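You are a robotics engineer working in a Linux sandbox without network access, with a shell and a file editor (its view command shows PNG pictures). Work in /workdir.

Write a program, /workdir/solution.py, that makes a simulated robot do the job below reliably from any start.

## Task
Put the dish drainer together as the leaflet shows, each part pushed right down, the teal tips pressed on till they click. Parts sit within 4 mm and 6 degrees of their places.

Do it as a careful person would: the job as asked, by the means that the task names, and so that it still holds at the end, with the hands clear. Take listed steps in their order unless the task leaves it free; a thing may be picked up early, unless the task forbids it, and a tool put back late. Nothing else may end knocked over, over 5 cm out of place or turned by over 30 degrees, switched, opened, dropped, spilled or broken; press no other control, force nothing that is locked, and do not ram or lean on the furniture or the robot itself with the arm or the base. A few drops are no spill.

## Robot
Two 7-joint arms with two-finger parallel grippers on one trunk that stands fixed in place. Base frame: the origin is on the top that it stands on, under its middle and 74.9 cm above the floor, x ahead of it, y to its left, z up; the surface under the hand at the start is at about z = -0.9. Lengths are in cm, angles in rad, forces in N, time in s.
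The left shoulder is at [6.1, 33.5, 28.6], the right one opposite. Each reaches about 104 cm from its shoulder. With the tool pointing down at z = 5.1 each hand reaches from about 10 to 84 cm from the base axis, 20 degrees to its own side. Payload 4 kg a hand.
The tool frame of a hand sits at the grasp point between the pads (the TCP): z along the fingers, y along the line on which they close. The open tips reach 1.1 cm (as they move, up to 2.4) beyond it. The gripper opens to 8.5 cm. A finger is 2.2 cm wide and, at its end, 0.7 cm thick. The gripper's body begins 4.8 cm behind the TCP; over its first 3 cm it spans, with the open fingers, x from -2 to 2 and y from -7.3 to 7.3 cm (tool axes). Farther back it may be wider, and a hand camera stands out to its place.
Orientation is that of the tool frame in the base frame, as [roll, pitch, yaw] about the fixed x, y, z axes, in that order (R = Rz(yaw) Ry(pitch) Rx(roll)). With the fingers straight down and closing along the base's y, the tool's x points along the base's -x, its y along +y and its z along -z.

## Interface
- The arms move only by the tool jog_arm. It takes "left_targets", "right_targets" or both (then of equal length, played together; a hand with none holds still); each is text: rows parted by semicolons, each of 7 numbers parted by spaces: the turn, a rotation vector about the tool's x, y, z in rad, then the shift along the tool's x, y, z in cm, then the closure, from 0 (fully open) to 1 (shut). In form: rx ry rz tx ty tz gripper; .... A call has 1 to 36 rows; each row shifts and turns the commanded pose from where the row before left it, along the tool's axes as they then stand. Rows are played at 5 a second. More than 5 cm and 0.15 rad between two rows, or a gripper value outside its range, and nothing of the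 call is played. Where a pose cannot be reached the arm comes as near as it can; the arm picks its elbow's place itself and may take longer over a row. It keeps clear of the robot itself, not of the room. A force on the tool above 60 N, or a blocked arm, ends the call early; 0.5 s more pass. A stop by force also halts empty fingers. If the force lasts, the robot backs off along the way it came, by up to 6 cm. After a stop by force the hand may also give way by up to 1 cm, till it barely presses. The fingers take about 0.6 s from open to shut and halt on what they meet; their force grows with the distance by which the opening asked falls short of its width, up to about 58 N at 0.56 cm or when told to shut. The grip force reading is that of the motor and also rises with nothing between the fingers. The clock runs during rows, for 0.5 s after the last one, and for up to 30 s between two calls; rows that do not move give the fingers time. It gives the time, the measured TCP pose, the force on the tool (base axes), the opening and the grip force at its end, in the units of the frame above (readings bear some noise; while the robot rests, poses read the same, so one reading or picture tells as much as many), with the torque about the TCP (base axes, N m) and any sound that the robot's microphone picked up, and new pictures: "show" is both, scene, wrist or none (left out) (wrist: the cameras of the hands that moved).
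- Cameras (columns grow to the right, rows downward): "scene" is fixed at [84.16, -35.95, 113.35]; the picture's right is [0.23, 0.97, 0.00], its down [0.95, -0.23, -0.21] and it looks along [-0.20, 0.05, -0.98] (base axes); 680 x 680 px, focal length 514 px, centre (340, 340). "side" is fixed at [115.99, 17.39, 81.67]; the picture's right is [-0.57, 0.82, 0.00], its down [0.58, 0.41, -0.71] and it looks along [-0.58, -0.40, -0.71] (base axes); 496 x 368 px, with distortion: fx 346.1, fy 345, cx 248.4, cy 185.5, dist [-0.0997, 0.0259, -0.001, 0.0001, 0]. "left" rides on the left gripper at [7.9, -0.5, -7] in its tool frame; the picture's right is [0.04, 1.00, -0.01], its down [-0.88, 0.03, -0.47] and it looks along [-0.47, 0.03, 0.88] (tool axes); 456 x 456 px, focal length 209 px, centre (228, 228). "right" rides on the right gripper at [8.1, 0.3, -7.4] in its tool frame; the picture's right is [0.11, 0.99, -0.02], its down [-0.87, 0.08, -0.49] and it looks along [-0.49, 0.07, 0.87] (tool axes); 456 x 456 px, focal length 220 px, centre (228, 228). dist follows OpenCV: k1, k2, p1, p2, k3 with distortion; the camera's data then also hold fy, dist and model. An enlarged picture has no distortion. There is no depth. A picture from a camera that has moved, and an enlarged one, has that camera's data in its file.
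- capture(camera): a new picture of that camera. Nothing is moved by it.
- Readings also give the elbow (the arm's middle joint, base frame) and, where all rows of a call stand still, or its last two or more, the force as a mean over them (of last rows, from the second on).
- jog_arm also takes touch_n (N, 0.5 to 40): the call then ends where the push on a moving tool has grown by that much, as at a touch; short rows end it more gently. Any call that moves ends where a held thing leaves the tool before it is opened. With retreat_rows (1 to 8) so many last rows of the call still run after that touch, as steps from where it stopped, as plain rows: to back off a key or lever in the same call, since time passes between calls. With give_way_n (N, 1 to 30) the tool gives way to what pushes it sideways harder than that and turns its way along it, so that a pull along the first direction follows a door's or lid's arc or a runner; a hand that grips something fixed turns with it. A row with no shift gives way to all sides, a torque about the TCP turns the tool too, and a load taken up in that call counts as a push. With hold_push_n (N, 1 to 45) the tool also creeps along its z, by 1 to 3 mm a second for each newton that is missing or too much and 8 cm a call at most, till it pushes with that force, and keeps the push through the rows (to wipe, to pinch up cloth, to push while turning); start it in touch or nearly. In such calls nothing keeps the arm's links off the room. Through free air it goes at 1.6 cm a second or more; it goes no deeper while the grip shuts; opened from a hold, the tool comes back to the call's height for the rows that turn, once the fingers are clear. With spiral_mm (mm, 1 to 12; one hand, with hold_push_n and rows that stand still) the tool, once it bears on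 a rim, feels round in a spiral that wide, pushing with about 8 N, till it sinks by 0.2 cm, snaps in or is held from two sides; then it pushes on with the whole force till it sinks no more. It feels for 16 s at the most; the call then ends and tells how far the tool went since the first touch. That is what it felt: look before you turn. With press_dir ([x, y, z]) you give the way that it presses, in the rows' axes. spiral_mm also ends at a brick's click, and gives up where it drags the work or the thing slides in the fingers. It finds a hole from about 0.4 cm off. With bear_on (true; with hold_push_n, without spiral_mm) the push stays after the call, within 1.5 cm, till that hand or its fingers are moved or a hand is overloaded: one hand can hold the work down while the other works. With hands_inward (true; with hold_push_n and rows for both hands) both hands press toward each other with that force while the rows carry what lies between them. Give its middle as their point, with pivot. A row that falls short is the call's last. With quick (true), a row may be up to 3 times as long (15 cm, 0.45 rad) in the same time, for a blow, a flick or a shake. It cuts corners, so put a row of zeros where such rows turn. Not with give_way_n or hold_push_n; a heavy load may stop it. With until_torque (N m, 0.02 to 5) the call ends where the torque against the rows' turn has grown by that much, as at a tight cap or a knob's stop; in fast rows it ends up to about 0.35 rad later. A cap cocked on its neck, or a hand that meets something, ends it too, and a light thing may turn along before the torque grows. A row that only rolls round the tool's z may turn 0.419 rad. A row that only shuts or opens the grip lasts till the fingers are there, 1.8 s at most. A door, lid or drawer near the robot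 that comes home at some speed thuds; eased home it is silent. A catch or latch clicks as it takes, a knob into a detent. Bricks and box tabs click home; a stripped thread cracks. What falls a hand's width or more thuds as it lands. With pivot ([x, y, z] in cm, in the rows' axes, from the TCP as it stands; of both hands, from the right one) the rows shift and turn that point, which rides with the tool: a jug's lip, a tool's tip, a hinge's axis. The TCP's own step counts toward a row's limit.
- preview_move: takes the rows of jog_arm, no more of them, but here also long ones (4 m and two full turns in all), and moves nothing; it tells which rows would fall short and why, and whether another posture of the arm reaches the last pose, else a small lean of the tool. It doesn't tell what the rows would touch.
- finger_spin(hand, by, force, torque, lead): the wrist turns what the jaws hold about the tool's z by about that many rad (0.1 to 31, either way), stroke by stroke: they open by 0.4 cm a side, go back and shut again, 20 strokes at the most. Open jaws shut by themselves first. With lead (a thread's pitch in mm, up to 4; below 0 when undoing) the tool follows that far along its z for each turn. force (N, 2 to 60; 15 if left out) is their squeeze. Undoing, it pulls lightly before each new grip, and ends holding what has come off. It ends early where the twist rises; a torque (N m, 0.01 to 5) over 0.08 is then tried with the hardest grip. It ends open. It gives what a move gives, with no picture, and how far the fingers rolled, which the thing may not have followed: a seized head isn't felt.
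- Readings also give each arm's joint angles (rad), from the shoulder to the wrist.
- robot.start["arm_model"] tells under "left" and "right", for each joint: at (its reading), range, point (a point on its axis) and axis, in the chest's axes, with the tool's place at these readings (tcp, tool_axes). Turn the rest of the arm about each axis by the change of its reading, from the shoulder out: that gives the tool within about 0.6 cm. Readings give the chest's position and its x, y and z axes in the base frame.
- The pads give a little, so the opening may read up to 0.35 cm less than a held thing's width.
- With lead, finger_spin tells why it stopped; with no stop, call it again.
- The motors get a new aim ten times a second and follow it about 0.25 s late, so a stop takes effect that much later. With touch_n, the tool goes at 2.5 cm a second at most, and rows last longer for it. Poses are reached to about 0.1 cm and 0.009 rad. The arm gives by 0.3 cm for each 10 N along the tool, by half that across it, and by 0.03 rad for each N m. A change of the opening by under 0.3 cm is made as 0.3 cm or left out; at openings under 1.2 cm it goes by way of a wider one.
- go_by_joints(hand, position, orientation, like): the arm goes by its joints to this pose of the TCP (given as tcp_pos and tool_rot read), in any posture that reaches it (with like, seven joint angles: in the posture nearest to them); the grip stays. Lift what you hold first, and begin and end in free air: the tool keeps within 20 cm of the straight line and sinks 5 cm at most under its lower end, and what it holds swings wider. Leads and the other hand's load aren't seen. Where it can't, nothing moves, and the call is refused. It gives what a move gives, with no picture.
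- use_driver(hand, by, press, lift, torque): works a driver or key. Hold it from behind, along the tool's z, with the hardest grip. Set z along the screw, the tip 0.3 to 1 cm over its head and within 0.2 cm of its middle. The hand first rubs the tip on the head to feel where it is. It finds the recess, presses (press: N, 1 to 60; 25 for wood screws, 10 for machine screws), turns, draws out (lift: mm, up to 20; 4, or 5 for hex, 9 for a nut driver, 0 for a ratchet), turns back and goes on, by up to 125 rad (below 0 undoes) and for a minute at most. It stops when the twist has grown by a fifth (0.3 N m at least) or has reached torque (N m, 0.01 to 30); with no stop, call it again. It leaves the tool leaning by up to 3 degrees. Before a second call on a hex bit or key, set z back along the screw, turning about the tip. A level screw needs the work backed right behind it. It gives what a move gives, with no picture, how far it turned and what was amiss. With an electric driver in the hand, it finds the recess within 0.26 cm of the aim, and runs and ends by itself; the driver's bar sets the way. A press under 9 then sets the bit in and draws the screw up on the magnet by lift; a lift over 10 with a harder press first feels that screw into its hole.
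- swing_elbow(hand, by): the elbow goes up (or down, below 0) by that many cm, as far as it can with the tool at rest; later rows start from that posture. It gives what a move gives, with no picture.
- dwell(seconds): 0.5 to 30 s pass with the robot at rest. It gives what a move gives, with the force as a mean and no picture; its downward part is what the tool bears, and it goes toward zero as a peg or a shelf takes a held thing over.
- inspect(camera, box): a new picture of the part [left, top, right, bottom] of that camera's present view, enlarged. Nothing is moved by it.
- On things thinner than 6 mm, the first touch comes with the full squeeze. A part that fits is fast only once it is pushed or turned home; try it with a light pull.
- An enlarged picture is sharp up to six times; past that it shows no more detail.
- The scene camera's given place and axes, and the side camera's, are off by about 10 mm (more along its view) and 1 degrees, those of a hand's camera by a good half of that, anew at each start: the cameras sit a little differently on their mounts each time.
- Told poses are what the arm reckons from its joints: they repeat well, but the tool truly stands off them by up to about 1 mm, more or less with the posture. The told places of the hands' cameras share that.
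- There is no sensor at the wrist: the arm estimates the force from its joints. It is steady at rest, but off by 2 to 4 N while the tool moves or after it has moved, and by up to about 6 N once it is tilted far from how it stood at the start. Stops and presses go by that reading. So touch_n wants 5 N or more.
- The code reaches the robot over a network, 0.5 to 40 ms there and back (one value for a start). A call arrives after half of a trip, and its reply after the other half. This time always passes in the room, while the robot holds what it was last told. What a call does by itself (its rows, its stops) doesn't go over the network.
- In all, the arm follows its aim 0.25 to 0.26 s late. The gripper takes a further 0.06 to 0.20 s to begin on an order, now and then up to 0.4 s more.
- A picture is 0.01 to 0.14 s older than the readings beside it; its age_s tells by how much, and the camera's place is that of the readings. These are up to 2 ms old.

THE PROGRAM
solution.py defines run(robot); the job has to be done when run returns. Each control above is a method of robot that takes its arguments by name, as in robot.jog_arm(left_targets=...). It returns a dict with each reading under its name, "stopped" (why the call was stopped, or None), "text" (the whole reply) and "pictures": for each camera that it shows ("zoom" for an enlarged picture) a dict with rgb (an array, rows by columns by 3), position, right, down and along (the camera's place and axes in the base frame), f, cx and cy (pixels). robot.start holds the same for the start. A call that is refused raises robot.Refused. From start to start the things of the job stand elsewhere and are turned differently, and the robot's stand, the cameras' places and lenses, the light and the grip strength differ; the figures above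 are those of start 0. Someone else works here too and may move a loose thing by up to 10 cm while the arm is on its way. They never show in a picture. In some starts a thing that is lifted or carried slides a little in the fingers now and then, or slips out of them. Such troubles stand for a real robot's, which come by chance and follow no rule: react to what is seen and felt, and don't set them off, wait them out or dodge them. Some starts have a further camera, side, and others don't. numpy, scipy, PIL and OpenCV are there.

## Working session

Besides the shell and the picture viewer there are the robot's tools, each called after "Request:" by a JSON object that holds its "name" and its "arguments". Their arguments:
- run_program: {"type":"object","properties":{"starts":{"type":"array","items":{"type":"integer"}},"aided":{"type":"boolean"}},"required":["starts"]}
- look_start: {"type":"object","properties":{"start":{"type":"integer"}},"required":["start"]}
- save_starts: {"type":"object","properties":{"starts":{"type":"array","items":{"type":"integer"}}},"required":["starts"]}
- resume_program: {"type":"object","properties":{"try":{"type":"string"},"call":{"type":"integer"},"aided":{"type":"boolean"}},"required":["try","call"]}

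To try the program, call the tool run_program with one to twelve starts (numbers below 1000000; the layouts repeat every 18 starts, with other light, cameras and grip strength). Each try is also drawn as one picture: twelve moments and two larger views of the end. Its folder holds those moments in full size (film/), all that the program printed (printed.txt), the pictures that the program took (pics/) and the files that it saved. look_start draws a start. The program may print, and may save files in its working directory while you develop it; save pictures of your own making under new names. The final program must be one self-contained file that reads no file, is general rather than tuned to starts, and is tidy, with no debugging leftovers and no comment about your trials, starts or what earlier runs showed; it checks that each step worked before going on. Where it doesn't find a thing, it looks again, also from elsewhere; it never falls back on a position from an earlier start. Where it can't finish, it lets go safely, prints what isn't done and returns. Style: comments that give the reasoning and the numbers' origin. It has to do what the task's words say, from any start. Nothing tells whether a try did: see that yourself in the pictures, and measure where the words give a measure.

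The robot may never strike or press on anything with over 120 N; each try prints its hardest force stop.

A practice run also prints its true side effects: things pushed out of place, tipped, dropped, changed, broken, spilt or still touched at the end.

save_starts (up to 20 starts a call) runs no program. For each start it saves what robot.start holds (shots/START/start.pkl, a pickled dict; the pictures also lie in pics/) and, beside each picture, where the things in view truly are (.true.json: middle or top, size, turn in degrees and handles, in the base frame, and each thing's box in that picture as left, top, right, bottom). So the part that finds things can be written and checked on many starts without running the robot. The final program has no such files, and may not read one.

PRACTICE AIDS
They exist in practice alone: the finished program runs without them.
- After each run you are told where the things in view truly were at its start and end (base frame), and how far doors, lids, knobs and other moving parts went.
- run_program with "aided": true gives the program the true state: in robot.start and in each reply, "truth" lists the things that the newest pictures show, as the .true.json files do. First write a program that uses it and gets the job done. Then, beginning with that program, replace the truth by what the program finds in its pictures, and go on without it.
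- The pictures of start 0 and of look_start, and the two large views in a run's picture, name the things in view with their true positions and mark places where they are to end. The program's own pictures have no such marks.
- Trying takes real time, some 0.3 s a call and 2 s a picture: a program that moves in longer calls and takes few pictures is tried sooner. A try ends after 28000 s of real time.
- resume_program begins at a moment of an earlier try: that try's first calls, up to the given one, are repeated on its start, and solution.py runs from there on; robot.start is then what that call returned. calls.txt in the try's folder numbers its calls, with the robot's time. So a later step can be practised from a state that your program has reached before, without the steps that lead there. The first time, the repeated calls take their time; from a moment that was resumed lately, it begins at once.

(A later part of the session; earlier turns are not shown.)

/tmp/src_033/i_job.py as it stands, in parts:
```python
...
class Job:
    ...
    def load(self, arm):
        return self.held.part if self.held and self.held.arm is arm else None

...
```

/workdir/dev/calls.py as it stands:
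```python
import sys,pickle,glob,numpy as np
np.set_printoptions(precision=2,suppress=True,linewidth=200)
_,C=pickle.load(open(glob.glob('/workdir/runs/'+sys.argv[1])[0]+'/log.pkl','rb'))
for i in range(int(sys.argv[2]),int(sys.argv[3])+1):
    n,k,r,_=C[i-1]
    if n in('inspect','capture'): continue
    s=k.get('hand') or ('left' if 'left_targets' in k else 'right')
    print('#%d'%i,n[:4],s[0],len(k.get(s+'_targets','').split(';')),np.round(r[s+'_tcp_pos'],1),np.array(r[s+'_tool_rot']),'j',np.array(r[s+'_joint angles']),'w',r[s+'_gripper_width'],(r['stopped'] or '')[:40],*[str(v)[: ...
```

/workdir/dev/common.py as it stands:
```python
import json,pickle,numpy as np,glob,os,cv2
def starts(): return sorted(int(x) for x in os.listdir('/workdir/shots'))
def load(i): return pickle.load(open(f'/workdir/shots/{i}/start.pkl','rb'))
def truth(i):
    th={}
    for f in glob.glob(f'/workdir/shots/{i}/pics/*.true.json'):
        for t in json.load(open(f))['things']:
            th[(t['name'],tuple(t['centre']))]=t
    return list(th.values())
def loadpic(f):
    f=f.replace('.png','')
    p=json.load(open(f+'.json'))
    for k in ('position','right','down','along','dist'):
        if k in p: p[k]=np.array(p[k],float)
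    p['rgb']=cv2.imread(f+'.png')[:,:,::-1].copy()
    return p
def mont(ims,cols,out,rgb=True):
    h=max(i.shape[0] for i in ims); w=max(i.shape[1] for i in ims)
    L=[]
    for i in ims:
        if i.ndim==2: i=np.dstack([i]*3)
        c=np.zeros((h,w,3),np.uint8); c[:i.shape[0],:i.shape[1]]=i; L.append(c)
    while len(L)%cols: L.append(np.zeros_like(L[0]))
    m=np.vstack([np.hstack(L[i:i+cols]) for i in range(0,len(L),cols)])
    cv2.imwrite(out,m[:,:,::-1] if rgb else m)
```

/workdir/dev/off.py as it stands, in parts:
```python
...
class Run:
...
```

```bash
cd /workdir; cat src/h_plan.py
```

```text
# --------------------------------------------------------------------------
# Planning: how to hold the parts, and from where to watch.
# --------------------------------------------------------------------------

LET_GO = 0.4    # by how much the fingers open to let go; the hoops leave room for little more
APPROACH = 2.2  # how far the hand comes and goes along its fingers; farther off it moves straight down or up
PAD = 1.1       # half a finger's width
AWKWARD = 10.5  # the cost above which a plan is a last resort; parts that stand cost 0 to 8

# tool is in the part's frame; contact is the pinched point in the tool frame; the width may be off by slack.
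Grasp = collections.namedtuple("Grasp", "cost tool contact width slack", defaults=[0.25])
# pick is the tool's pose in the part's frame, put its pose in the goal's frame; a detour's goal is a free spot.
Plan = collections.namedtuple("Plan", "cost part arm grasp opening pick put goal detour", defaults=[False])

# Points that roughly enclose the wrist, the camera and the fingers, in the tool frame.
FINGER_TIPS = np.array([*itertools.product((-PAD, PAD), (-2, 2), (2.4,))])
HAND_CLOUD = np.array([*itertools.product((-4, 4), (-4, 4), range(-35, -6, 7)),
                       *itertools.product((9.5,), (-2, 2), (-7, -13)),
                       (0, -7.3, -4), (0, 7.3, -4), (0, -5, 1.1), (0, 5, 1.1), *FINGER_TIPS])


def has_fallen(frame):
    return tilt_of(frame) > 0.3


def before(tool, above=2.3):
    """The pose from which the hand comes to a grasp; by default that of its last look."""
    return raised(tool @ pose((0, 0, -APPROACH)), above)


def pinches(kind):
    """Where a part is pinched, and where else once it has fallen: point, yaw of the hand, width, cost."""
    top, across = HEIGHT[kind], np.pi / 2
    if "hoop" in kind:      # by the bar, or by a leg
        return ([((x, 0, top - WIRE), 0, 2 * WIRE, 0.4 * abs(x)) for x in (0, -0.8, 0.8, -1.6, 1.6)],
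                [((x, 0, top - 2.5 - down), yaw, 2 * WIRE, 1 + 0.4 * down) for x in (-HOOP_SPAN, HOOP_SPAN)
                 for yaw in (0, across) for down in np.arange(0, top - 3, 1.2)])
    if kind == "holder":    # right across, or by an end wall
        return ([((0, y, 7.3), across, 5.6, 0.3 * abs(y)) for y in (0, -1.5, 1.5, -3, 3)]
                + [((0, y, 7.3), 0, 0.28, 3) for y in (-4.36, 4.36)],
                [((0, y, z), across, 5.6, 1) for y in (-3, 0, 3) for z in (1.3, 4.25)]
                + [((x, y, 7.7), 0, 0.28, 3) for x in (-1, 0, 1) for y in (-4.36, 4.36)])
    if kind == "divider":   # by the faces of its tab, or by its edges or other faces
        return ([((0, 0, 9.7), 0, 0.4, 0)],
                [((0, 0, 9.8), across, 2.74, 0.5)] + [((0, 0, z), across, 4.9, 1) for z in (1.5, 4, 6.5)]
                + [((x, 0, z), 0, 0.4, 1) for x, z in ((0, 1), (-1.5, 4), (1.5, 4))])
    if kind == "peg":
        return [((0, 0, 7.4), 0, 1.2, 0)], [((0, 0, z), 0, 1.2, 0.3 * (7.4 - z)) for z in np.arange(7.4, 0, -1.3)]
    return [((0, 0, 0.9), 0, 1.7, 0)], [((0, 0, 0.7), 0, 1.7, 0)]


# How far the finger tips go past the pinched point; the deeper, the more a part can slide and still be held.
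DEPTHS = {"low hoop": (1.7, 1.0, 0.5), "tall hoop": (1.7, 1.0, 0.5), "holder": (1.5, 0.4),
          "divider": (1.4, 0.5), "peg": (1.3, 0.6), "tip": (0.6, 0.3, 0.1)}
LYING_HEIGHT = {"low hoop": WIRE, "tall hoop": WIRE, "holder": 0.9, "divider": 0.2, "peg": 0.6, "tip": 0.85}


def grasps(kind, scale, fallen):
    """All ways to hold a part, from every side."""
    usual, other = pinches(kind)
    # Each pinch with: where on the pad (aside, deep), and a roll; a round bar can be taken aslant.
    holds = [(*pinch, 0, depth, 0.4 * rank, roll) for pinch in usual for rank, depth in enumerate(DEPTHS[kind])
             for roll in (np.arange(-2 - 6 * fallen, 3 + 6 * fallen) * 0.15 if "hoop" in kind else [0])]
    if fallen:
        # The floor lets the finger tips only just past a lying part, and a leaning pad only with its corner.
        low = max(LYING_HEIGHT[kind] * scale - 0.2, 0)
        inset = low / np.sqrt(2)
        spots = [(0, 1.2, 0), (0, low, 0.5), (PAD - inset, inset, 1), (inset - PAD, inset, 1)]
        if kind in ROUND_KINDS:     # these roll into corners, where the fingers have to stay over the rims
            spots += [(aside, low / 3, 2 + abs(aside)) for aside in (0, -0.45, 0.45, -0.85, 0.85)]
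        rolls = (0, np.pi / 2) if kind == "tip" else (0,)   # a tip is as long as wide, and can be taken by its ends
        holds += [(*pinch, *spot, roll) for pinch in other for spot in spots for roll in rolls]
    found = []
    for point, yaw, width, cost, aside, depth, risk, roll in holds:
        contact = np.array([aside, 0, finger_reach(width * scale) - depth])
        for lean in np.arange(-20, 20) * np.pi / 20:
            if abs(lean) < (0.1 if roll == np.pi / 2 else np.inf if fallen else 0.8):
                tool = pointing_down(np.array(point) * scale, yaw, roll=roll) @ turned(y=lean) @ pose(-contact)
                found.append(Grasp(cost + risk, tool, contact, width * scale))
    return found


def slant(tools):
    """A cost for leaning the hand, and more for tipping the line on which it closes."""
    lean, roll = np.arccos(np.clip(-tools[..., 2, 2], -1, 1)), np.arcsin(np.clip(tools[..., 2, 1], -1, 1))
    return lean + 1.5 * lean ** 2 + abs(roll)


class Room:
    """What is in a hand's way round a part that is, or is to be, at some pose."""

    def __init__(self, scene, part, frame):
        self.scene, self.foot = scene, scene.shape(part, frame).corners()[:, 2].min()
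        others = scene.besides(part)
        flats = [thing for thing in others if thing.kind in FLAT_KINDS]
        self.ground, self.low = Shape.joined([scene.shape(thing) for thing in flats]), scene.balls(flats, 0.8)
        # The hand comes from above, so it cannot get under a bar.
        bars = scene.balls([thing for thing in others if "hoop" in thing.kind], 0.8)
        curtains = np.concatenate([bars - [0, 0, drop, 0] for drop in (2, 4, 6)])
        self.parts = np.r_[scene.balls([thing for thing in others if thing not in flats], 0.8),
                           curtains[curtains[:, 2] > scene.table + 3]]
        self.clutter = np.reshape(sum(scene.clutter.values(), []), (-1, 4))
        # Whether the part would catch on another on its way up.
        own = scene.shape(part, frame).skin(0.8)[:, None]
        self.covered = ((length((self.parts - own)[..., :2]) < (self.parts + own)[..., 3] - 0.3)
                        & ((self.parts - own)[..., 2] > 0.3)).any()
        count = 24 if part.kind in ROUND_KINDS else 2
        self.twins = np.array([frame @ turned(z=2 * np.pi * i / count) for i in range(count)])

    def tools(self, grasp):
        """The poses for a grasp in which the hand leans by 57 degrees at most, with the fingers over the table."""
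        tools = self.twins @ grasp.tool
        lowest = tools[:, 2, 3] - abs(tools[:, 2, :3]) @ [PAD, grasp.width / 2 + 1, finger_reach(grasp.width)]
        return tools[(tools[:, 2, 2] < -0.54) & (lowest > self.scene.table)]

    def crowding(self, hand, tool, wanted):
        """A cost for how near the hand comes to other parts (wanted cm is ample) and to the ground."""
        def gap(balls):
            local = apply(inverse(tool), balls[:, :3])
            near = (abs(local[:, :2]) < np.minimum([4, 8] - local[:, 2:], 12)).all(1) & (local[:, 2] < 3.5)
            return (hand.distance(local[near]) - balls[near, 3]).min(initial=9)

        corners = apply(tool, hand.corners())
        to_ground = min(self.ground.distance(corners[corners[:, 2] < self.scene.table + 4]).min(initial=9),
                        corners[:, 2].min() - self.scene.table)
        passed = np.r_[self.parts, self.parts + np.append(APPROACH * tool[:3, 2], 0)]   # as the approach meets them
        to_parts = gap(passed) if to_ground > 0.08 else 0
        if to_parts < 0.1 or (to_ground := min(to_ground, gap(self.low))) < 0.08:
            return np.inf
        return (6 * max(0, 1 - to_parts / wanted) ** 2 + 3 * max(0, 1 - to_ground / 0.3) ** 2
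                + 3 * (gap(self.clutter) < 0))


class Planner:
    """Weighs the ways to move a part. Costs add up; 0 is an upright hand with room to spare."""

    def __init__(self, rig):
        self.rig, self.scene = rig, rig.scene
        self.shunned = []   # tool poses at which taking a part has failed

    def lifted(self, tool, load=None):
        """The tool pose at the height where the hand and a part in it just clear everything."""
        scene = self.scene
        points = apply(tool, np.r_[HAND_CLOUD, scene.shape(load).corners()] if load else HAND_CLOUD)
        perched = [scene.shape(part).corners()[:, 2].max() + 0.6 for part in scene.loose()]
        skyline = np.maximum(max([scene.table + OVER_KIT * scene.scale, *perched]), scene.leaflet_top(points))
        return raised(tool, (skyline - points[:, 2]).max())

    def strain(self, arm, tool, foot):
        """A cost for how hard a pose, and the lift from it, are on the arm, and for risking the leaflet."""
        top = raised(tool, self.scene.table + OVER_KIT * self.scene.scale - foot)
        if (arm.stretch(top) > ARM_REACH + 1.5      # the lift may slant a little
                or not all(map(arm.reaches, (tool, before(tool), arm.within_reach(top))))):
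            return np.inf
        cloud, tips = apply(tool, HAND_CLOUD), apply(tool, FINGER_TIPS)
        failures = sum(length(apply(other, FINGER_TIPS) - tips).max() < 0.8 for other in self.shunned)
        return (slant(tool) + 0.1 * arm.twist(tool) ** 2 + 0.012 * max(0, arm.stretch(top) - 66) ** 2 + 3 * failures
                + 1.5 * np.clip(self.scene.leaflet_top(cloud) - cloud[:, 2] - 2, 0, 7).max())

    def best_pose(self, arm, room, grasp, hands, wanted, budget, yaw=None):
        """The cheapest (cost, tool pose, opening) for a grasp in a room, among (opening, its cost, shape)."""
        best = (budget, None, None)
        tools = [(self.strain(arm, tool, room.foot) + (0 if yaw is None else wrap(yaw_of(tool) - yaw) ** 2), tool)
                 for tool in room.tools(grasp)]
        for opening, cost, hand in hands:
            for strain, tool in sorted(tools, key=lambda entry: entry[0]):
                if cost + strain < best[0]:
                    best = min(best, (cost + strain + room.crowding(hand, tool, wanted), tool, opening),
                               key=lambda entry: entry[0])
        return best

    def plan(self, parts, goal, budget=16.0, ways=None):
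        """The cheapest way to take one of the parts to a goal pose, or None."""
        scene, best = self.scene, None
        hand = functools.cache(scene.hand)
        closing = functools.cache(lambda side, *openings: Shape.joined([hand(side, opening) for opening in openings]))
        for part in parts:
            here, there = Room(scene, part, part.frame), Room(scene, part, goal)
            own = scene.shape(part, np.eye(4)).skin(0.5)
            options = [(grasp.cost + sum(slant(room.tools(grasp)).min(initial=np.inf) for room in (here, there)), grasp)
                       for grasp in ways or grasps(part.kind, scene.scale, has_fallen(part.frame))]
            for (least, grasp), arm in itertools.product(sorted(options, key=lambda option: option[0]),
                                                         self.rig.arms.values()):
                if least >= budget:
                    break
                local = apply(inverse(grasp.tool), own[:, :3])
                openings = [(min(grasp.width + 2 * gap, WIDE), risk) for gap, risk in ((0.8, 0), (0.5, 0.5), (0.3, 2))]
                hands = [(opening, risk, closing(arm.side, opening, grasp.width)) for opening, risk in openings
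                         if (hand(arm.side, opening).distance(local) - own[:, 3]).min() > 0.2]
                # Reaching across to the other arm's side crowds the arm that is to watch.
                across = arm is self.rig.nearest(part.frame[:3, 3])[1]
                cost = grasp.cost + 0.5 * across + 4 * here.covered
                first, pick, opening = self.best_pose(arm, here, grasp, hands, 1.0, budget - cost)
                if pick is None:
                    continue
                # The fingers hide a tip, unless the gap between them faces the watching camera.
                yaw = np.sign(arm.shoulder[1]) if part.kind == "tip" and not has_fallen(part.frame) else None
                parting = [(grasp.width + LET_GO, 0, hand(arm.side, grasp.width + LET_GO))]
                second, put, _ = self.best_pose(arm, there, grasp, parting, 0.2, budget - cost - first, yaw)
                if put is not None:
                    budget, pick, put = cost + first + second, inverse(part.frame) @ pick, inverse(goal) @ put
                    best = Plan(budget, part, arm, grasp, opening, pick, put, goal)
        return best

    def relay(self, part, goal, spot):
        """A plan to put a part on a free spot, so that it can be taken from there to the goal."""
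        quarters = {"holder": (0, 1), "tip": (0, 1)}.get(part.kind, (1,))    # the others do not stand by themselves
        stops = []
        for quarter, yaw in itertools.product(quarters, np.arange(8) * np.pi / 4):
            stop = self.resting(part, spot, turned(z=yaw) @ turned(x=quarter * np.pi / 2))
            now, part.frame = part.frame, stop
            onward = self.plan([part], goal, AWKWARD)
            part.frame = now
            stops += [(onward.cost, stop)] if onward else []
        best, budget = None, 24.0
        for onward, stop in sorted(stops, key=lambda entry: entry[0]):
            if plan := self.plan([part], stop, min(budget - onward, 16)):
                best, budget = plan, plan.cost + onward - 0.5
        return best

    def removal(self, part, spot):
        """A plan to set a part down on a free spot as it is; it is freer there, and may topple into a better pose."""
        stops = (self.resting(part, spot, turned(z=yaw) @ part.frame) for yaw in np.arange(4) * np.pi / 2)
        return next(filter(None, (self.plan([part], stop) for stop in stops)), None)

    def rough_removal(self, tip, spot):
        """A removal that pinches a cornered tip from any side, like a ball: it is 1.7 to 2.2 cm across every way."""
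        scene, lying, ways = self.scene, tip.frame, []
        middle, width = scene.middle("tip"), 2.0 * scene.scale
        for lean, aside, depth in itertools.product(np.arange(-3, 4) * 0.3, np.arange(-2, 3) * 0.42, (0.6, 0.3, 0)):
            contact = np.array([aside, 0, finger_reach(width) - depth])
            tool = middle @ pointing_down((0, 0, -0.1), 0, lean) @ pose(-contact)
            ways.append(Grasp(2 * abs(aside) + 4 * (0.6 - depth), tool, contact, width, 0.45))
        tip.frame = ball = pose(scene.centre(tip)) @ inverse(middle)
        plan = self.plan([tip], pose(spot + 0.4 * UP), ways=ways)
        tip.frame = lying
        return plan and plan._replace(pick=inverse(lying) @ ball @ plan.pick)

    def resting(self, part, spot, turn):
        """The pose in which a part, turned so, has its middle over a spot and just touches it."""
        frame = pose(spot, turn[:3, :3]) @ inverse(self.scene.middle(part.kind))
        balls = self.scene.shape(part, frame).skin(0.4)
        return raised(frame, spot[2] - (balls[:, 2] - balls[:, 3]).min())

    def lookout(self, arm, part, frame, tools):
        """A pose from which this arm's camera best watches the other arm work.

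        The other hand passes through the tool poses and at the last has the part at frame.
        Its own camera sees the part from one side only; the second view should add the rest.
        """
        scene, worker = self.scene, self.rig.other(arm)
        shape, target = scene.shape(part, frame), frame[:3, 3]
        cover = [scene.shape(t) for t in scene.things if t is not part] + [scene.hand(worker.side, 1.2).at(tools[-1])]
        swept = np.concatenate([worker.skeleton(joints) for joints in worker.postures(worker.path(tools))[::-3]])

        def information(eye):
            slope = Edges(shape, cover, eye, 0.15 if part.kind == "tip" else 0.3).slope(frame) / [1, 1, 1, 5, 5, 5]
            return slope.T @ slope * min(1, 45 / length(eye - target)) ** 2

        known = information(apply(tools[-1], scene.brackets[worker.side][:3, 3])) + 0.2 * np.eye(6)
        options = [(0, arm.aim)] * self.rig.sees(arm.side, target)
        for azimuth, distance in itertools.product(np.sign(arm.shoulder[1]) * np.arange(0.5, 2.7, 0.21), (28, 38, 50)):
            eye = np.append(target[:2] + distance * np.array([np.cos(azimuth), np.sin(azimuth)]), 38)
            tool = arm.looking_at(target, eye, arm.bearing(eye) + np.clip(wrap(azimuth - arm.bearing(eye)), -1, 1))
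            tool[2, 3] = OVER_LEAFLET
            if arm.reaches(tool) and length(tool[:2, 3] - arm.shoulder[:2]) > 25 and tool[0, 3] > 15:
                options.append((0.4, tool))
        options = [(cost + np.log(np.linalg.inv(known + information(apply(tool, scene.brackets[arm.side][:3, 3])))
                                  .diagonal()[:5].sum()), tool) for cost, tool in options]
        for _, tool in sorted(options, key=lambda option: option[0]):
            joints = arm.postures(arm.path([tool]))[-1]
            if tool[2, 3] > OVER_LEAFLET - 3 and length(arm.skeleton(joints)[:, None] - swept).min() > 17:
                return tool
        return Survey.home(arm)
```

```bash
cd /workdir/dev; cat hooks.py | head -70; grep -n -E "PLAN|TAMP|TROUBLE|DROPPED|missing|pre-grasp|heard|gone|FOUND" ../runs/033_start53/dev.txt | awk '/PLAN 6/{f=1} f' | cut -c1-170 | head -30
```

```text
# ---- DEV HOOKS
import pickle, time, os
np.set_printoptions(precision=3,suppress=True,linewidth=200)
_views=[]; _calls=[]; _t0=time.time(); _rig=[]
_out=open('dev.txt','w')
def D(*a):
    print('%6.1f'%(_rig[0].state['t'] if _rig else 0),'#%d'%len(_calls),*a,file=_out,flush=True)
_look=Rig.look
def _look2(self,camera,*a,**k):
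    vs=_look(self,camera,*a,**k)
    for i,v in enumerate(vs):
        v.n=len(_views)
        _views.append(dict(camera=camera,tools=v.tools,robot=vars(v.robot),station=v.station,t=self.state['t'],call=len(_calls)-len(vs)+i+1,mounts=dict(self.scene.mounts),scale=self.scene.scale,
            things=[(t.kind,t.frame.copy(),t.hand,t.place is not None) for t in self.scene.things],truth=self.state.get('truth')))
    return vs
Rig.look=_look2
_call=Rig.call
def _call2(self,name,**k):
    if not _rig: _rig.append(self)
    t=time.time(); r=_call(self,name,**k)
    _calls.append((name,k,{a:b for a,b in r.items() if a not in('pictures',)},time.time()-t))
    ex={a:b for a,b in r.items() if a not in self.robot.start and a not in('taken','truth') and 'mean force' not in a and 'joints allow' not in a and 'stopped in' not in a and a!='stops so far' and 'hardest' not in a}
    if name!='inspect' and (r['stopped'] or ex): D('   >',name,{a:b for a,b in k.items() if 'targets' not in a},(r['stopped'] or '')[:90].replace('the force on the tool changed by as much as was asked','touch'),ex)
    return r
Rig.call=_call2
_run=run
def run(robot):
    try: _run(robot)
    finally:
        pickle.dump((_views,_calls),open('log.pkl','wb'))
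        D('real %.0f s; calls %.0f s of which pictures %.0f s (%d)'%(time.time()-_t0,sum(c[3] for c in _calls),sum(c[3] for c in _calls if c[0]=='inspect'),len(_views)))
# drop practice: only when aided
_rng=np.random.default_rng(); _drop={}
_carry=Job.carry
def _carry2(self,arm,tool):
    if self.load(arm) and _drop.pop('now',0):
        self.lift(arm)
        path=[arm.within_reach(self.planner.lifted(s,self.load(arm))) for s in arm.path([raised(tool,(arm.aim-tool)[2,3])],pace=3)]
        k=int(_rng.uniform(0,.85)*len(path))
        if k: arm.move(*path[:k],pace=3.5)
        arm.move(*path[k:k+2],pace=2,opening=self.held.grasp.width+1.5); arm.move(rest=3); arm.grip(0)
        raise Trouble('practice drop')
    _carry(self,arm,tool)
Job.carry=_carry2
_fill=Job.fill
def _fill2(self,place):
    if 'truth' not in self.rig.robot.start: return _fill(self,place)
    if place.part or place.on and not place.on.part or getattr(place,'tried',0): return
    place.tried=1; _drop['now']=_rng.uniform()<DROP_P.get(place.kind,1)
    try: _fill(self,place)
    except Trouble as t:
        D('FAILED',t)
        if self.holding(): self.put_aside()
Job.fill=_fill2
_recount=Survey.recount
def _recount2(self,spot):
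    _recount(self,spot)
    if 'truth' in self.rig.robot.start:
        T=self.rig.call('capture',camera='scene').get('truth') or []
        D('  TRUTH',[(t['name'],t['centre'],t['tilt'],t['yaw']) for t in (T['things'] if isinstance(T,dict) else T) if t.get('tilt',0)>6])
        for k in KIT:
            if self.missing(k): D('LOST',k); KIT[k]-=self.missing(k)
Survey.recount=_recount2
_choose=Job.choose
def _choose2(self,place,parts):
    if 'truth' in self.rig.robot.start and (not parts or getattr(place,'none',0)>=2): self.doubt=None; raise Trouble('skipped')
    try: return _choose(self,place,parts)
    except Trouble: place.none=getattr(place,'none',0)+1; raise
139: 415.8 #333 === PLAN 6 holder left cost 0.0 at [57.007 32.652  0.102] lean 0.00 0.00 open 7.3 [0.    0.    0.473]
141: 430.7 #338 pre-grasp 0.99 397 [ 0.017  0.003 -0.   ] [-0.     0.002  0.003]
142: 433.8 #342 pre-grasp 0.99 395 [-0.009 -0.006 -0.001] [-0.     0.001  0.   ]
144: 440.3 #346    > jog_arm {}  {'heard': 'thud'}
156: 473.2 #372 === PLAN 7 divider left cost 0.8 at [67.187 34.083  0.123] lean 0.12 0.00 open 2.0 [0.    0.    1.038]
158: 480.5 #375 pre-grasp 0.17 185 [ 0.068  0.021 -0.008] [-0.002 -0.002 -0.015]
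159: 480.5 #375 TROUBLE the divider is no longer where it was
161: 503.2 #401   gone? divider 0.3 641 [67.255 34.103  0.114]
461:1417.3 #1009   missing {'divider': 1}
462:1417.3 #1009 TROUBLE no divider was found that can be taken
787:2426.4 #1698   missing {'divider': 1}
788:2426.4 #1698 TROUBLE no divider was found that can be taken
801:2466.0 #1724   missing {'divider': 1}
802:2466.0 #1724 TROUBLE no divider was found that can be taken
827:2548.9 #1774   missing {'divider': 1}
828:2548.9 #1774 TROUBLE no divider was found that can be taken
853:2634.8 #1824   missing {'divider': 1}
854:2634.8 #1824 TROUBLE no divider was found that can be taken
867:2677.3 #1849   missing {'divider': 1}
868:2677.3 #1849 TROUBLE no divider was found that can be taken
893:2760.6 #1899   missing {'divider': 1}
894:2760.6 #1899 TROUBLE no divider was found that can be taken
907:2803.3 #1924   missing {'divider': 1}
908:2803.3 #1924 TROUBLE no divider was found that can be taken
933:2885.2 #1974   missing {'divider': 1}
934:2885.2 #1974 TROUBLE no divider was found that can be taken
947:2925.9 #1999   missing {'divider': 1}
948:2925.9 #1999 TROUBLE no divider was found that can be taken
973:3010.3 #2049   missing {'divider': 1}
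974:3010.3 #2049 TROUBLE no divider was found that can be taken
```

```bash
cd /workdir/dev; sed -n 136,175p ../runs/033_start53/dev.txt | cut -c1-200; cat ../shots/53/pics/000_scene.true.json | python3 -c "
import json,sys
d=json.load(sys.stdin); d=d['things'] if isinstance(d,dict) else d
for t in d: print(t['name'],t.get('centre') or t.get('top'),t.get('size'),t.get('yaw'))"; cat crop2.py
```

```text
 408.6 #323   push 21 [-0.022 -0.017 -0.022] [0.8, 1.3, 21.6] 0.76 [-0.    -0.001  0.002]
 410.9 #325   ease 0.0 [-0.022 -0.027 -0.022] [1.6, 1.9, -0.9]
 415.8 #333   CHECK 0.96 0 [-0.04  -0.085 -0.028] tilt 0.008 tall hoop base [53.667 -4.683 -0.474]
 415.8 #333 === PLAN 6 holder left cost 0.0 at [57.007 32.652  0.102] lean 0.00 0.00 open 7.3 [0.    0.    0.473]
 424.5 #335   lookout 1 [ 39.88  -15.295  32.   ]
 430.7 #338 pre-grasp 0.99 397 [ 0.017  0.003 -0.   ] [-0.     0.002  0.003]
 433.8 #342 pre-grasp 0.99 395 [-0.009 -0.006 -0.001] [-0.     0.001  0.   ]
 439.0 #345 gripped 5.75 of 5.72 [-1.6, 0.5, -0.6] [-0.021 -0.013  0.005]
 440.3 #346    > jog_arm {}  {'heard': 'thud'}
 445.0 #352   sight 2 5.75 base 0.91/487 holder 0.98/266 [ 0.03  0.01 -0.03] [ 0.009  0.001 -0.002]
 451.2 #355   sight 2 5.75 base 0.81/396 holder 0.84/283 [-0.    0.02  0.  ] [-0.008 -0.004 -0.003]
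 458.5 #357    > jog_arm {'touch_n': 9.0} stopped in row 10 (left hand): touch; the  {}
 459.7 #358    > jog_arm {'touch_n': 9.0} stopped in row 3 (left hand): touch; the c {}
 459.7 #358   touch -0.06 [ 0.081 -0.057 -0.06 ] [-1.2, 1.7, 0.3]
 461.2 #359   push 7 [-0.039  0.023 -0.05 ] [-1.2, 0.6, 3.5] 5.75 [-0.001  0.003  0.004]
 463.0 #360   push 12 [-0.009 -0.017 -0.05 ] [-1.9, 1.2, 8.5] 5.75 [-0.001  0.003  0.002]
 464.5 #361   push 16 [ 0.001  0.043 -0.06 ] [0.4, 1.9, 15.3] 5.75 [ 0.001 -0.002  0.004]
 466.1 #362   push 23 [-0.009  0.043 -0.07 ] [-0.6, 2.9, 23.4] 5.75 [ 0.001 -0.002  0.003]
 468.3 #364   ease 0.0 [-0.029  0.003 -0.   ] [-1.3, 0.7, -1.0]
 473.2 #372   CHECK 0.98 0 [ 0.015  0.015 -0.062] tilt 0.002 holder base [53.679 -4.665 -0.338]
 473.2 #372 === PLAN 7 divider left cost 0.8 at [67.187 34.083  0.123] lean 0.12 0.00 open 2.0 [0.    0.    1.038]
 473.2 #372   lookout 1 [ 60.423 -20.44   32.   ]
 480.5 #375 pre-grasp 0.17 185 [ 0.068  0.021 -0.008] [-0.002 -0.002 -0.015]
 480.5 #375 TROUBLE the divider is no longer where it was
 503.2 #401 SEARCH [67.819, 34.189] 181 20
 503.2 #401   gone? divider 0.3 641 [67.255 34.103  0.114]
 503.2 #401    guesses divider [0.82 0.82 0.82 0.82 0.82 0.81 0.81 0.81 0.81 0.8 ]
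 503.2 #401    fallen divider 0.23 461 [86.706 24.39   2.258] up [-0.787  0.604  0.127] overlap 0.00 gap -0.08
 503.2 #401    fallen divider 0.25 495 [86.587 28.893  1.865] up [ 0.79  -0.608  0.083] overlap 0.00 gap -0.25
 503.2 #401    fallen divider 0.25 505 [86.66  26.871  1.968] up [-0.793 -0.608  0.037] overlap 0.00 gap 0.09
 503.2 #401    fallen divider 0.22 461 [86.883 23.77   1.981] up [ 0.792 -0.609  0.047] overlap 0.00 gap 0.05
 503.2 #401    fallen divider 0.21 442 [87.002 22.415  1.952] up [-0.793  0.609  0.02 ] overlap 0.00 gap 0.16
 503.2 #401    fallen divider 0.24 497 [86.588 28.736  1.878] up [ 0.789 -0.608  0.081] overlap 0.00 gap -0.23
 503.2 #401    fallen divider 0.18 426 [86.951 21.209  1.826] up [-0.838  0.545  0.029] overlap 0.00 gap -0.12
 503.2 #401    fallen divider 0.17 407 [87.325 20.084  1.347] up [ 0.854 -0.521  0.006] overlap 0.00 gap -0.52
 503.2 #401    fallen divider 0.23 497 [86.754 25.932  1.939] up [0.793 0.608 0.041] overlap 0.00 gap 0.03
 503.2 #401    fallen divider 0.21 523 [86.36  29.844  2.244] up [ 0.77  -0.598  0.221] overlap 0.00 gap -0.54
 547.9 #427 SEARCH [53.679, -4.665] 201 20
 547.9 #427    guesses divider [0.8  0.79 0.79 0.79 0.68 0.68 0.67 0.67 0.67 0.67]
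 547.9 #427    fallen divider 0.69 461 [43.49  -8.057  2.778] up [-0.999  0.017  0.046] overlap 0.00 gap 0.44
drainer base [53.6, -4.6, 1.2] [30.8, 20.5, 3.3] 94.0
tall black hoop [69.0, -39.5, 5.4] [0.8, 9.2, 10.8] -54.0
tall black hoop [55.9, -37.9, 5.4] [0.8, 9.2, 10.8] 141.0
tall black hoop [54.7, -32.2, 5.4] [0.8, 9.2, 10.8] 151.0
low teal hoop [58.9, -42.4, 3.6] [0.8, 9.2, 7.2] -81.0
low teal hoop [65.0, -34.4, 3.6] [0.8, 9.2, 7.2] -43.0
low teal hoop [65.5, -29.2, 3.6] [0.8, 9.2, 7.2] -79.0
black peg [70.2, 22.0, 4.9] [1.2, 1.2, 9.6] 157.0
black peg [67.5, 23.7, 4.9] [1.2, 1.2, 9.6] 29.0
black peg [62.8, 19.9, 4.9] [1.2, 1.2, 9.6] 42.0
black peg [55.2, 18.0, 4.9] [1.2, 1.2, 9.6] -11.0
cutlery holder [57.0, 32.7, 4.4] [5.7, 9.2, 8.7] -75.0
black divider [67.8, 34.2, 5.5] [5.0, 0.4, 10.9] 105.0
teal tip [70.4, 29.6, 1.0] [1.7, 1.7, 1.8] 10.0
teal tip [63.6, 25.8, 1.0] [1.7, 1.7, 1.8] 115.0
teal tip [59.2, 26.7, 1.0] [1.7, 1.7, 1.8] 97.0
# crops round a point in the views of calls: RUN c0 c1 x y z [half]  (groups parted by /)
from off import *
ims=[]
for grp in ' '.join(sys.argv[1:]).split('/'):
    a=grp.split(); r=Run(a[0]); p=np.array(a[3:6],float); h=float(a[6]) if len(a)>6 else 3; seen=set()
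    for v in r.views(int(a[1]),int(a[2])):
        r.restore(v.n); q=v.project(p[None])
        if v.holds(q,8)[0] and v.station not in seen:
            seen.add(v.station); s=110/(h/v.pixel_at(p[None])); M=np.array([[s,0,110-s*q[0,0]],[0,s,110-s*q[0,1]]],float)
            ims.append(cv2.warpAffine(np.clip(255*(v.rgb/255)**0.7,0,255).astype(np.uint8),M,(220,220),flags=cv2.INTER_CUBIC))
mont(ims,min(len(ims),6),'/tmp/m.png')
```

View /workdir/shots/53/pics/000_scene.png

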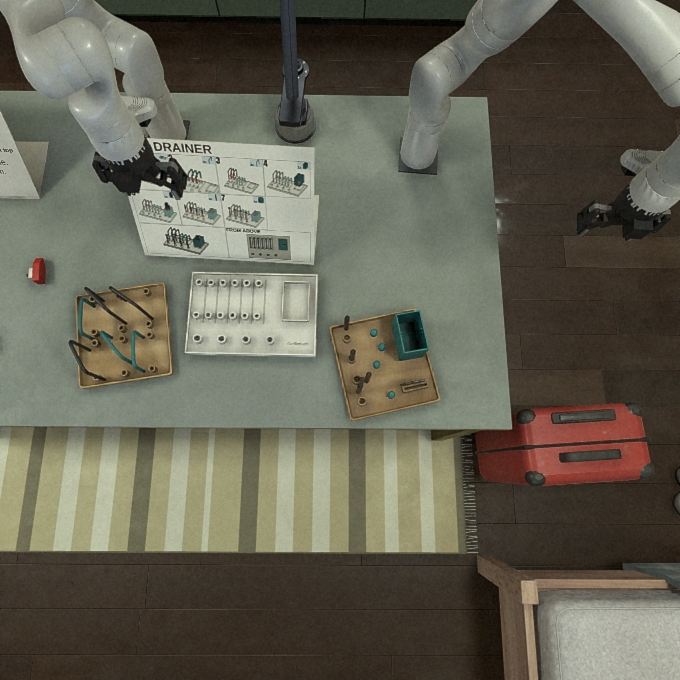

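```bash
cd /workdir/dev; python3 calls.py 033_start53 333 349 | cut -c1-220; cat see2.py; python3 see2.py 033_start53 337 338 339 342 349 352; ls ../runs/033_start53/film | head -20
```

```text
#334 jog_ r 16 [ 34.  -59.   39.6] [ 3.14  0.   -0.75] j [-0.54  0.16  0.26  1.4  -0.04  1.58  0.05] w 8.51 
#335 jog_ l 14 [34.  59.1 39.5] [3.14 0.   0.75] j [-0.62  0.16  0.17  1.4  -0.03  1.58  0.04] w 8.51 
#336 jog_ r 11 [ 39.9 -15.2  31.9] [-2.86  0.09 -0.73] j [ 0.05  0.04 -0.27  1.82 -0.23  1.09 -0.97] w 8.51 
#337 jog_ l 13 [57.  32.6 15.1] [3.14 0.   0.26] j [-0.08  0.63 -0.13  1.51  0.09  1.01 -0.34] w 8.51 
#340 jog_ l 3 [57.  32.6 15.1] [3.14 0.   0.26] j [-0.08  0.63 -0.13  1.51  0.09  1.01 -0.34] w 7.31 
#341 jog_ l 6 [57.  32.7 12.5] [3.14 0.   0.26] j [-0.07  0.66 -0.13  1.54  0.09  0.95 -0.34] w 7.31 
#343 jog_ l 5 [57.  32.7 10.2] [3.14 0.   0.26] j [-0.07  0.69 -0.12  1.57  0.1   0.89 -0.34] w 7.31 
#344 jog_ l 5 [57.  32.6  8. ] [3.14 0.   0.26] j [-0.07  0.73 -0.12  1.58  0.1   0.84 -0.35] w 7.31 
#345 jog_ l 2 [57.  32.7  8. ] [3.14 0.   0.26] j [-0.07  0.73 -0.12  1.58  0.1   0.84 -0.35] w 5.75 
#346 jog_ l 4 [57.  32.6 10.5] [3.14 0.   0.26] j [-0.07  0.69 -0.12  1.56  0.09  0.9  -0.34] w 5.75  thud
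#347 jog_ l 5 [57.  32.7 20.7] [3.14 0.   0.26] j [-0.07  0.56 -0.13  1.42  0.07  1.16 -0.32] w 5.75 
#348 jog_ l 13 [50.   5.3 20.7] [3.14 0.   0.07] j [ 0.43  0.59 -0.22  1.38  0.13  1.18 -0.73] w 5.75 
import sys; sys.path.insert(0,'/workdir/dev')
from off import *
r=Run(sys.argv[1]); ims=[]
for c in sys.argv[2:]:
  for v in r.views(int(c),int(c)):
    r.restore(v.n); ims.append(overlay(r.scene,v,None,1.2))
mont(ims,min(4,len(ims)),'/tmp/m.png')
00_0s.png
01_76s.png
02_142s.png
03_227s.png
04_353s.png
05_582s.png
06_1036s.png
07_1315s.png
08_1639s.png
09_2076s.png
10_2579s.png
11_3044s.png
```

View /tmp/m.png

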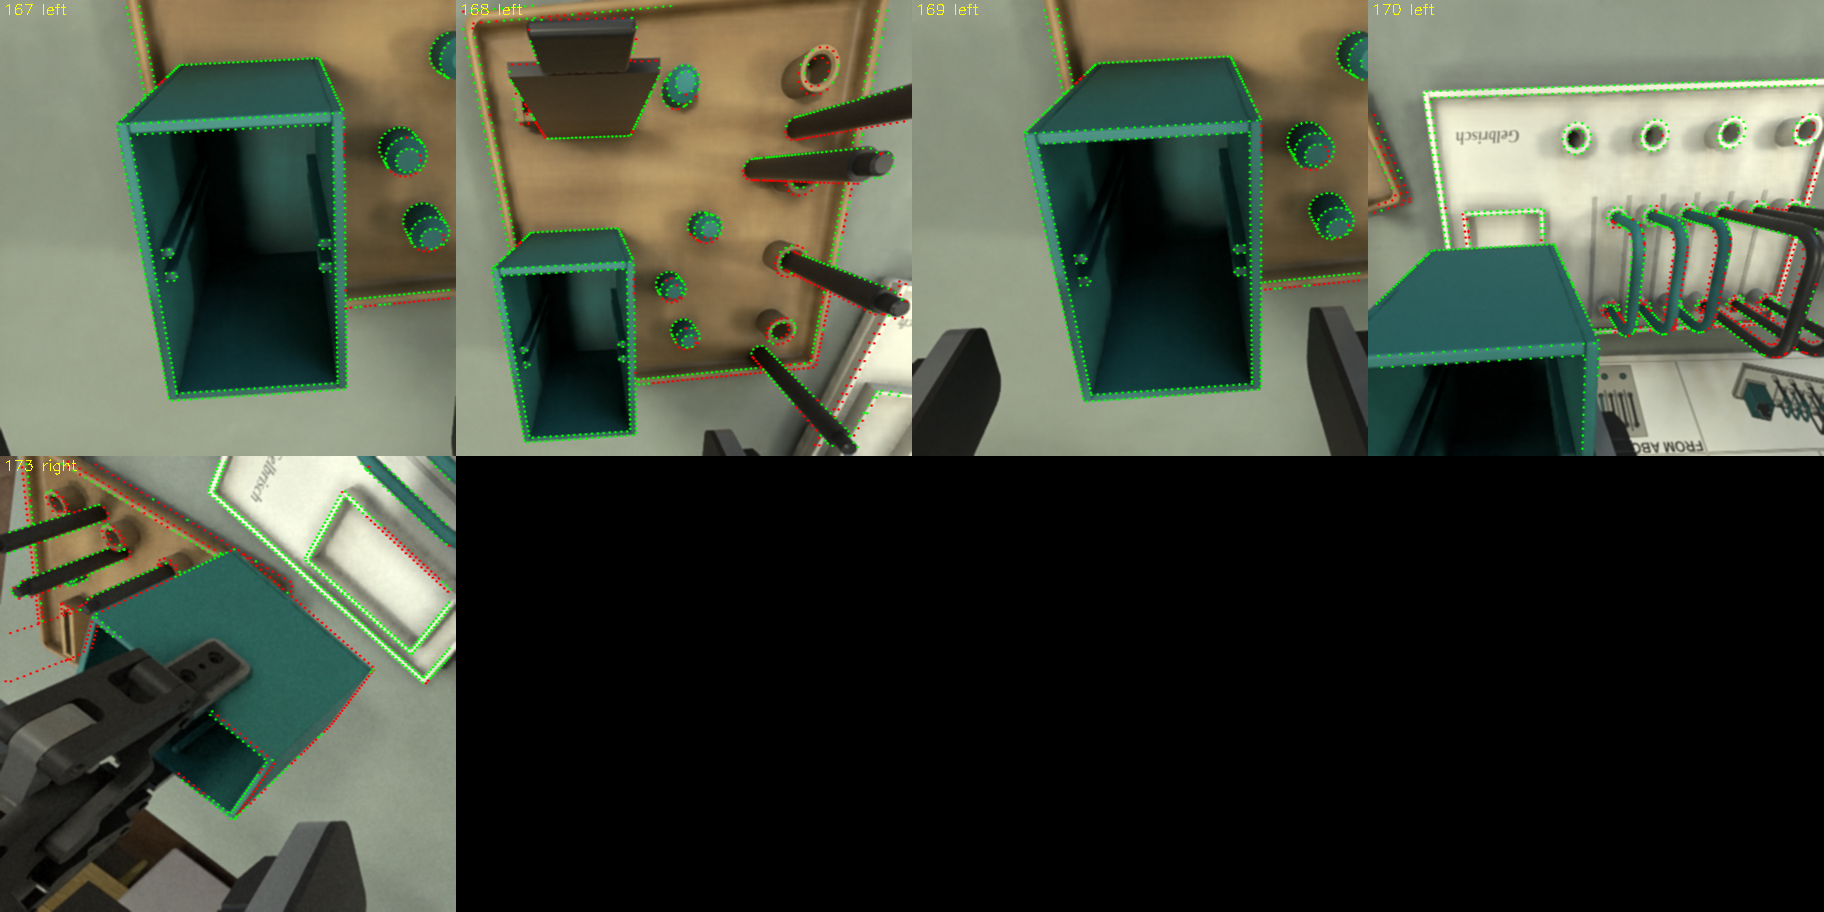

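```bash
cd /workdir/dev; python3 - <<'E'
from off import *
r=Run('033_start53')
for c in (343,344,345,346): print(c, r.calls[c-1][0], r.calls[c-1][1])
print(r.calls[341][2]['left_tcp_pos'])
print(list(load(53)['pictures']))
E
sed -n 340,347p ../runs/033_start53/calls.txt | cut -c1-150
cat > /workdir/solution.py <<'E'
def run(robot):
    def show(tag):
        r=robot.inspect(camera='scene',box=[340,300,480,440])
        T=r.get('truth') or []
        T=T['things'] if isinstance(T,dict) else T
        print(tag,r['t'],r['left_tcp_pos'],r['left_force'],[(t['centre'],t.get('tilt')) for t in T if 'divider' in t['name']])
        robot.capture(camera='right')
    show('a')
    for i in range(9):
        r=robot.jog_arm(left_targets='0 0 0 0 0 0.5 0.14')
        show(r.get('heard'))
    r=robot.jog_arm(left_targets='0 0 0 0 0 0 1; 0 0 0 0 0 0 1'); show(r.get('heard'))
    for i in range(3):
        r=robot.jog_arm(left_targets='0 0 0 0 0 -0.7 1'); show(r.get('heard'))
E
```

```text
343 jog_arm {'left_targets': '-0.00000 -0.00012 -0.00000 0.00004 0.00070 0.46021 0.13835; -0.00000 -0.00012 -0.00000 0.00009 0.00070 0.46021 0.13835; -0.00000 -0.00012 -0.00000 0.00015 0.00070 0.46021 0.13835; -0.00000 -0.00012 -0.00000 0.00020 0.00070 0.46021 0.13835; -0.00000 -0.00012 -0.00000 0.00025 0.00070 0.46021 0.13835', 'touch_n': 9.0}
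344 jog_arm {'left_targets': '0.00000 0.00000 0.00000 0.00000 0.00000 0.44000 0.13835; 0.00000 0.00000 0.00000 0.00000 -0.00000 0.44000 0.13835; 0.00000 0.00000 0.00000 0.00000 0.00000 0.44000 0.13835; 0.00000 0.00000 0.00000 0.00000 -0.00000 0.44000 0.13835; 0.00000 0.00000 0.00000 0.00000 0.00000 0.44000 0.13835', 'touch_n': 9.0}
345 jog_arm {'left_targets': '0.00000 0.00000 0.00000 0.00000 0.00000 0.00000 1.00000; 0.00000 0.00000 0.00000 0.00000 0.00000 0.00000 1.00000'}
346 jog_arm {'left_targets': '0.00000 0.00000 0.00000 -0.00146 -0.00011 -0.62500 1.00000; 0.00000 0.00000 0.00000 -0.00146 -0.00011 -0.62500 1.00000; 0.00000 0.00000 0.00000 -0.00146 -0.00011 -0.62500 1.00000; 0.00000 0.00000 0.00000 -0.00146 -0.00011 -0.62500 1.00000'}
340 432.1 s jog_arm
341 433.8 s jog_arm
342 433.9 s inspect
343 435.6 s jog_arm
344 437.2 s jog_arm
345 439.0 s jog_arm
346 440.3 s jog_arm
347 441.9 s jog_armTraceback (most recent call last):
  File "<stdin>", line 4, in <module>
KeyError: 'left_tcp_pos'
```

Request:
{"name": "resume_program", "arguments": {"try": "033_start53", "call": 342, "aided": true}}

```text
start 53: the program crashed; ended at 434 s after 1 calls; force stops 0; side effects: none; picture: runs/035_start53/film.png
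truly, at the start (base frame, cm): drainer base middle [53.6, -4.6, 1.2], turned 94.0 degrees; tall black hoop middle [69.0, -39.5, 5.4], turned -54.0 degrees; tall black hoop middle [55.9, -37.9, 5.4], turned 141.0 degrees; tall black hoop middle [54.7, -32.2, 5.4], turned 151.0 degrees; low teal hoop middle [58.9, -42.4, 3.6], turned -81.0 degrees; low teal hoop middle [65.0, -34.4, 3.6], turned -43.0 degrees; low teal hoop middle [65.5, -29.2, 3.6], turned -79.0 degrees; black peg middle [70.2, 22.0, 4.9], turned 157.0 degrees; black peg middle [67.5, 23.7, 4.9], turned 29.0 degrees; black peg middle [62.8, 19.9, 4.9], turned 42.0 degrees; black peg middle [55.2, 18.0, 4.9], turned -11.0 degrees; cutlery holder middle [57.0, 32.7, 4.4], turned -75.0 degrees; black divider middle [67.8, 34.2, 5.5], turned 105.0 degrees; teal tip middle [70.4, 29.6, 1.0], turned 10.0 degrees; teal tip middle [63.6, 25.8, 1.0], turned 115.0 degrees; teal tip middle [59.2, 26.7, 1.0], turned 97.0 degrees
truly, at the end (base frame, cm): drainer base middle [53.7, -4.6, 1.2], turned 94.0 degrees; tall black hoop middle [51.4, -17.9, 6.4], turned -86.0 degrees; tall black hoop middle [51.2, -15.1, 6.4], turned 94.0 degrees; tall black hoop middle [51.1, -12.2, 6.4], turned 94.0 degrees; low teal hoop middle [50.9, -9.4, 4.6], turned -86.0 degrees; low teal hoop middle [50.5, -3.6, 4.6], turned -86.0 degrees; low teal hoop middle [50.7, -6.5, 4.6], turned -86.0 degrees; black peg middle [70.2, 22.0, 4.9], turned 157.0 degrees; black peg middle [67.5, 23.7, 4.9], turned 29.0 degrees; black peg middle [62.8, 19.9, 4.9], turned 42.0 degrees; black peg middle [55.2, 18.0, 4.9], turned -11.0 degrees; cutlery holder middle [57.0, 32.7, 4.4], turned -75.0 degrees; black divider middle [67.8,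 34.2, 5.5], turned 105.0 degrees; teal tip middle [70.4, 29.6, 1.0], turned 10.0 degrees; teal tip middle [63.6, 25.8, 1.0], turned 115.0 degrees; teal tip middle [59.2, 26.7, 1.0], turned 97.0 degrees
Traceback (most recent call last):
  File "solution.py", line 8, in run
    show('a')
    ~~~~^^^^^
  File "solution.py", line 6, in show
    print(tag,r['t'],r['left_tcp_pos'],r['left_force'],[(t['centre'],t.get('tilt')) for t in T if 'divider' in t['name']])
              ~^^^^^
KeyError: 't'
```

```bash
cat > /workdir/solution.py <<'E'
def run(robot):
    def show(m):
        r=robot.inspect(camera='scene',box=[340,300,480,440])
        q=robot.capture(camera='right')
        T=q.get('truth') or r.get('truth') or []
        T=T['things'] if isinstance(T,dict) else T
        print(m.get('heard'),m.get('t'),m.get('left_tcp_pos'),m.get('left_force'),[(t.get('centre'),t.get('tilt')) for t in T if 'divider' in t['name']])
    show({})
    for i in range(9):
        show(robot.jog_arm(left_targets='0 0 0 0 0 0.5 0.14'))
    show(robot.jog_arm(left_targets='0 0 0 0 0 0 1; 0 0 0 0 0 0 1'))
    for i in range(3):
        show(robot.jog_arm(left_targets='0 0 0 0 0 -0.7 1'))
E
```

```text
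(no output)
```

Request:
{"name": "resume_program", "arguments": {"try": "033_start53", "call": 342, "aided": true}}

```text
start 53: the program ran to its end; ended at 446 s after 41 calls; force stops 0; side effects: dr divider on the floor; dr cup is still touched; picture: runs/036_start53/film.png
truly, at the start (base frame, cm): drainer base middle [53.6, -4.6, 1.2], turned 94.0 degrees; tall black hoop middle [69.0, -39.5, 5.4], turned -54.0 degrees; tall black hoop middle [55.9, -37.9, 5.4], turned 141.0 degrees; tall black hoop middle [54.7, -32.2, 5.4], turned 151.0 degrees; low teal hoop middle [58.9, -42.4, 3.6], turned -81.0 degrees; low teal hoop middle [65.0, -34.4, 3.6], turned -43.0 degrees; low teal hoop middle [65.5, -29.2, 3.6], turned -79.0 degrees; black peg middle [70.2, 22.0, 4.9], turned 157.0 degrees; black peg middle [67.5, 23.7, 4.9], turned 29.0 degrees; black peg middle [62.8, 19.9, 4.9], turned 42.0 degrees; black peg middle [55.2, 18.0, 4.9], turned -11.0 degrees; cutlery holder middle [57.0, 32.7, 4.4], turned -75.0 degrees; black divider middle [67.8, 34.2, 5.5], turned 105.0 degrees; teal tip middle [70.4, 29.6, 1.0], turned 10.0 degrees; teal tip middle [63.6, 25.8, 1.0], turned 115.0 degrees; teal tip middle [59.2, 26.7, 1.0], turned 97.0 degrees
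truly, at the end (base frame, cm): drainer base middle [53.7, -4.6, 1.2], turned 94.0 degrees; tall black hoop middle [51.4, -17.9, 6.4], turned -86.0 degrees; tall black hoop middle [51.2, -15.1, 6.4], turned 94.0 degrees; tall black hoop middle [51.1, -12.2, 6.4], turned 94.0 degrees; low teal hoop middle [50.9, -9.4, 4.6], turned -86.0 degrees; low teal hoop middle [50.5, -3.6, 4.6], turned -86.0 degrees; low teal hoop middle [50.7, -6.5, 4.6], turned -86.0 degrees; black peg middle [70.2, 22.0, 4.9], turned 157.0 degrees; black peg middle [67.5, 23.7, 4.9], turned 29.0 degrees; black peg middle [62.8, 19.9, 4.9], turned 42.0 degrees; black peg middle [55.2, 18.0, 4.9], turned -11.0 degrees; cutlery holder middle [56.9, 32.7, 6.5], turned -75.0 degrees; black divider middle [114.7, 40.4, -73.7], turned -44.0 degrees; teal tip middle [70.4, 29.6, 1.0], turned 10.0 degrees; teal tip middle [63.6, 25.8, 1.0], turned 115.0 degrees; teal tip middle [59.2, 26.7, 1.0], turned 97.0 degrees
None None None None [([67.8, 34.2, 5.5], 7)]
None 434.7 [57.0, 32.68, 11.98] [-0.8, 0.8, 0.5] [([67.8, 34.2, 5.5], 7)]
None 435.5 [57.03, 32.69, 11.55] [-0.9, 0.5, 0.3] [([67.8, 34.2, 5.5], 7)]
None 436.3 [56.97, 32.66, 10.93] [-0.1, 0.6, -0.5] [([67.8, 34.2, 5.5], 7)]
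None 437.1 [56.96, 32.65, 10.51] [-0.5, 0.4, -0.7] [([67.8, 34.2, 5.5], 7)]
None 437.9 [57.01, 32.69, 9.95] [-0.3, 0.9, -1.2] [([67.8, 34.2, 5.5], 7)]
None 438.7 [57.06, 32.68, 9.55] [-0.5, 0.5, -0.6] [([67.8, 34.2, 5.5], 7)]
None 439.5 [56.97, 32.65, 9.01] [0.0, 0.4, -0.4] [([67.8, 34.2, 5.5], 7)]
None 440.3 [57.03, 32.65, 8.47] [-0.6, 0.3, -0.2] [([67.8, 34.2, 5.5], 7)]
None 441.1 [57.03, 32.65, 7.99] [-0.3, 0.2, -1.3] [([67.8, 34.2, 5.5], 7)]
None 443.1 [57.05, 32.64, 8.01] [0.0, 0.3, -1.1] [([87.3, 37.9, -20.1], 144)]
thud 443.9 [56.97, 32.63, 8.68] [0.0, -0.3, -2.5] [([114.7, 40.4, -73.7], 90)]
None 444.6 [57.03, 32.64, 9.41] [0.4, 0.2, -2.3] [([114.7, 40.4, -73.7], 90)]
None 445.5 [56.97, 32.67, 10.13] [0.2, 0.6, -2.0] [([114.7, 40.4, -73.7], 90)]
```

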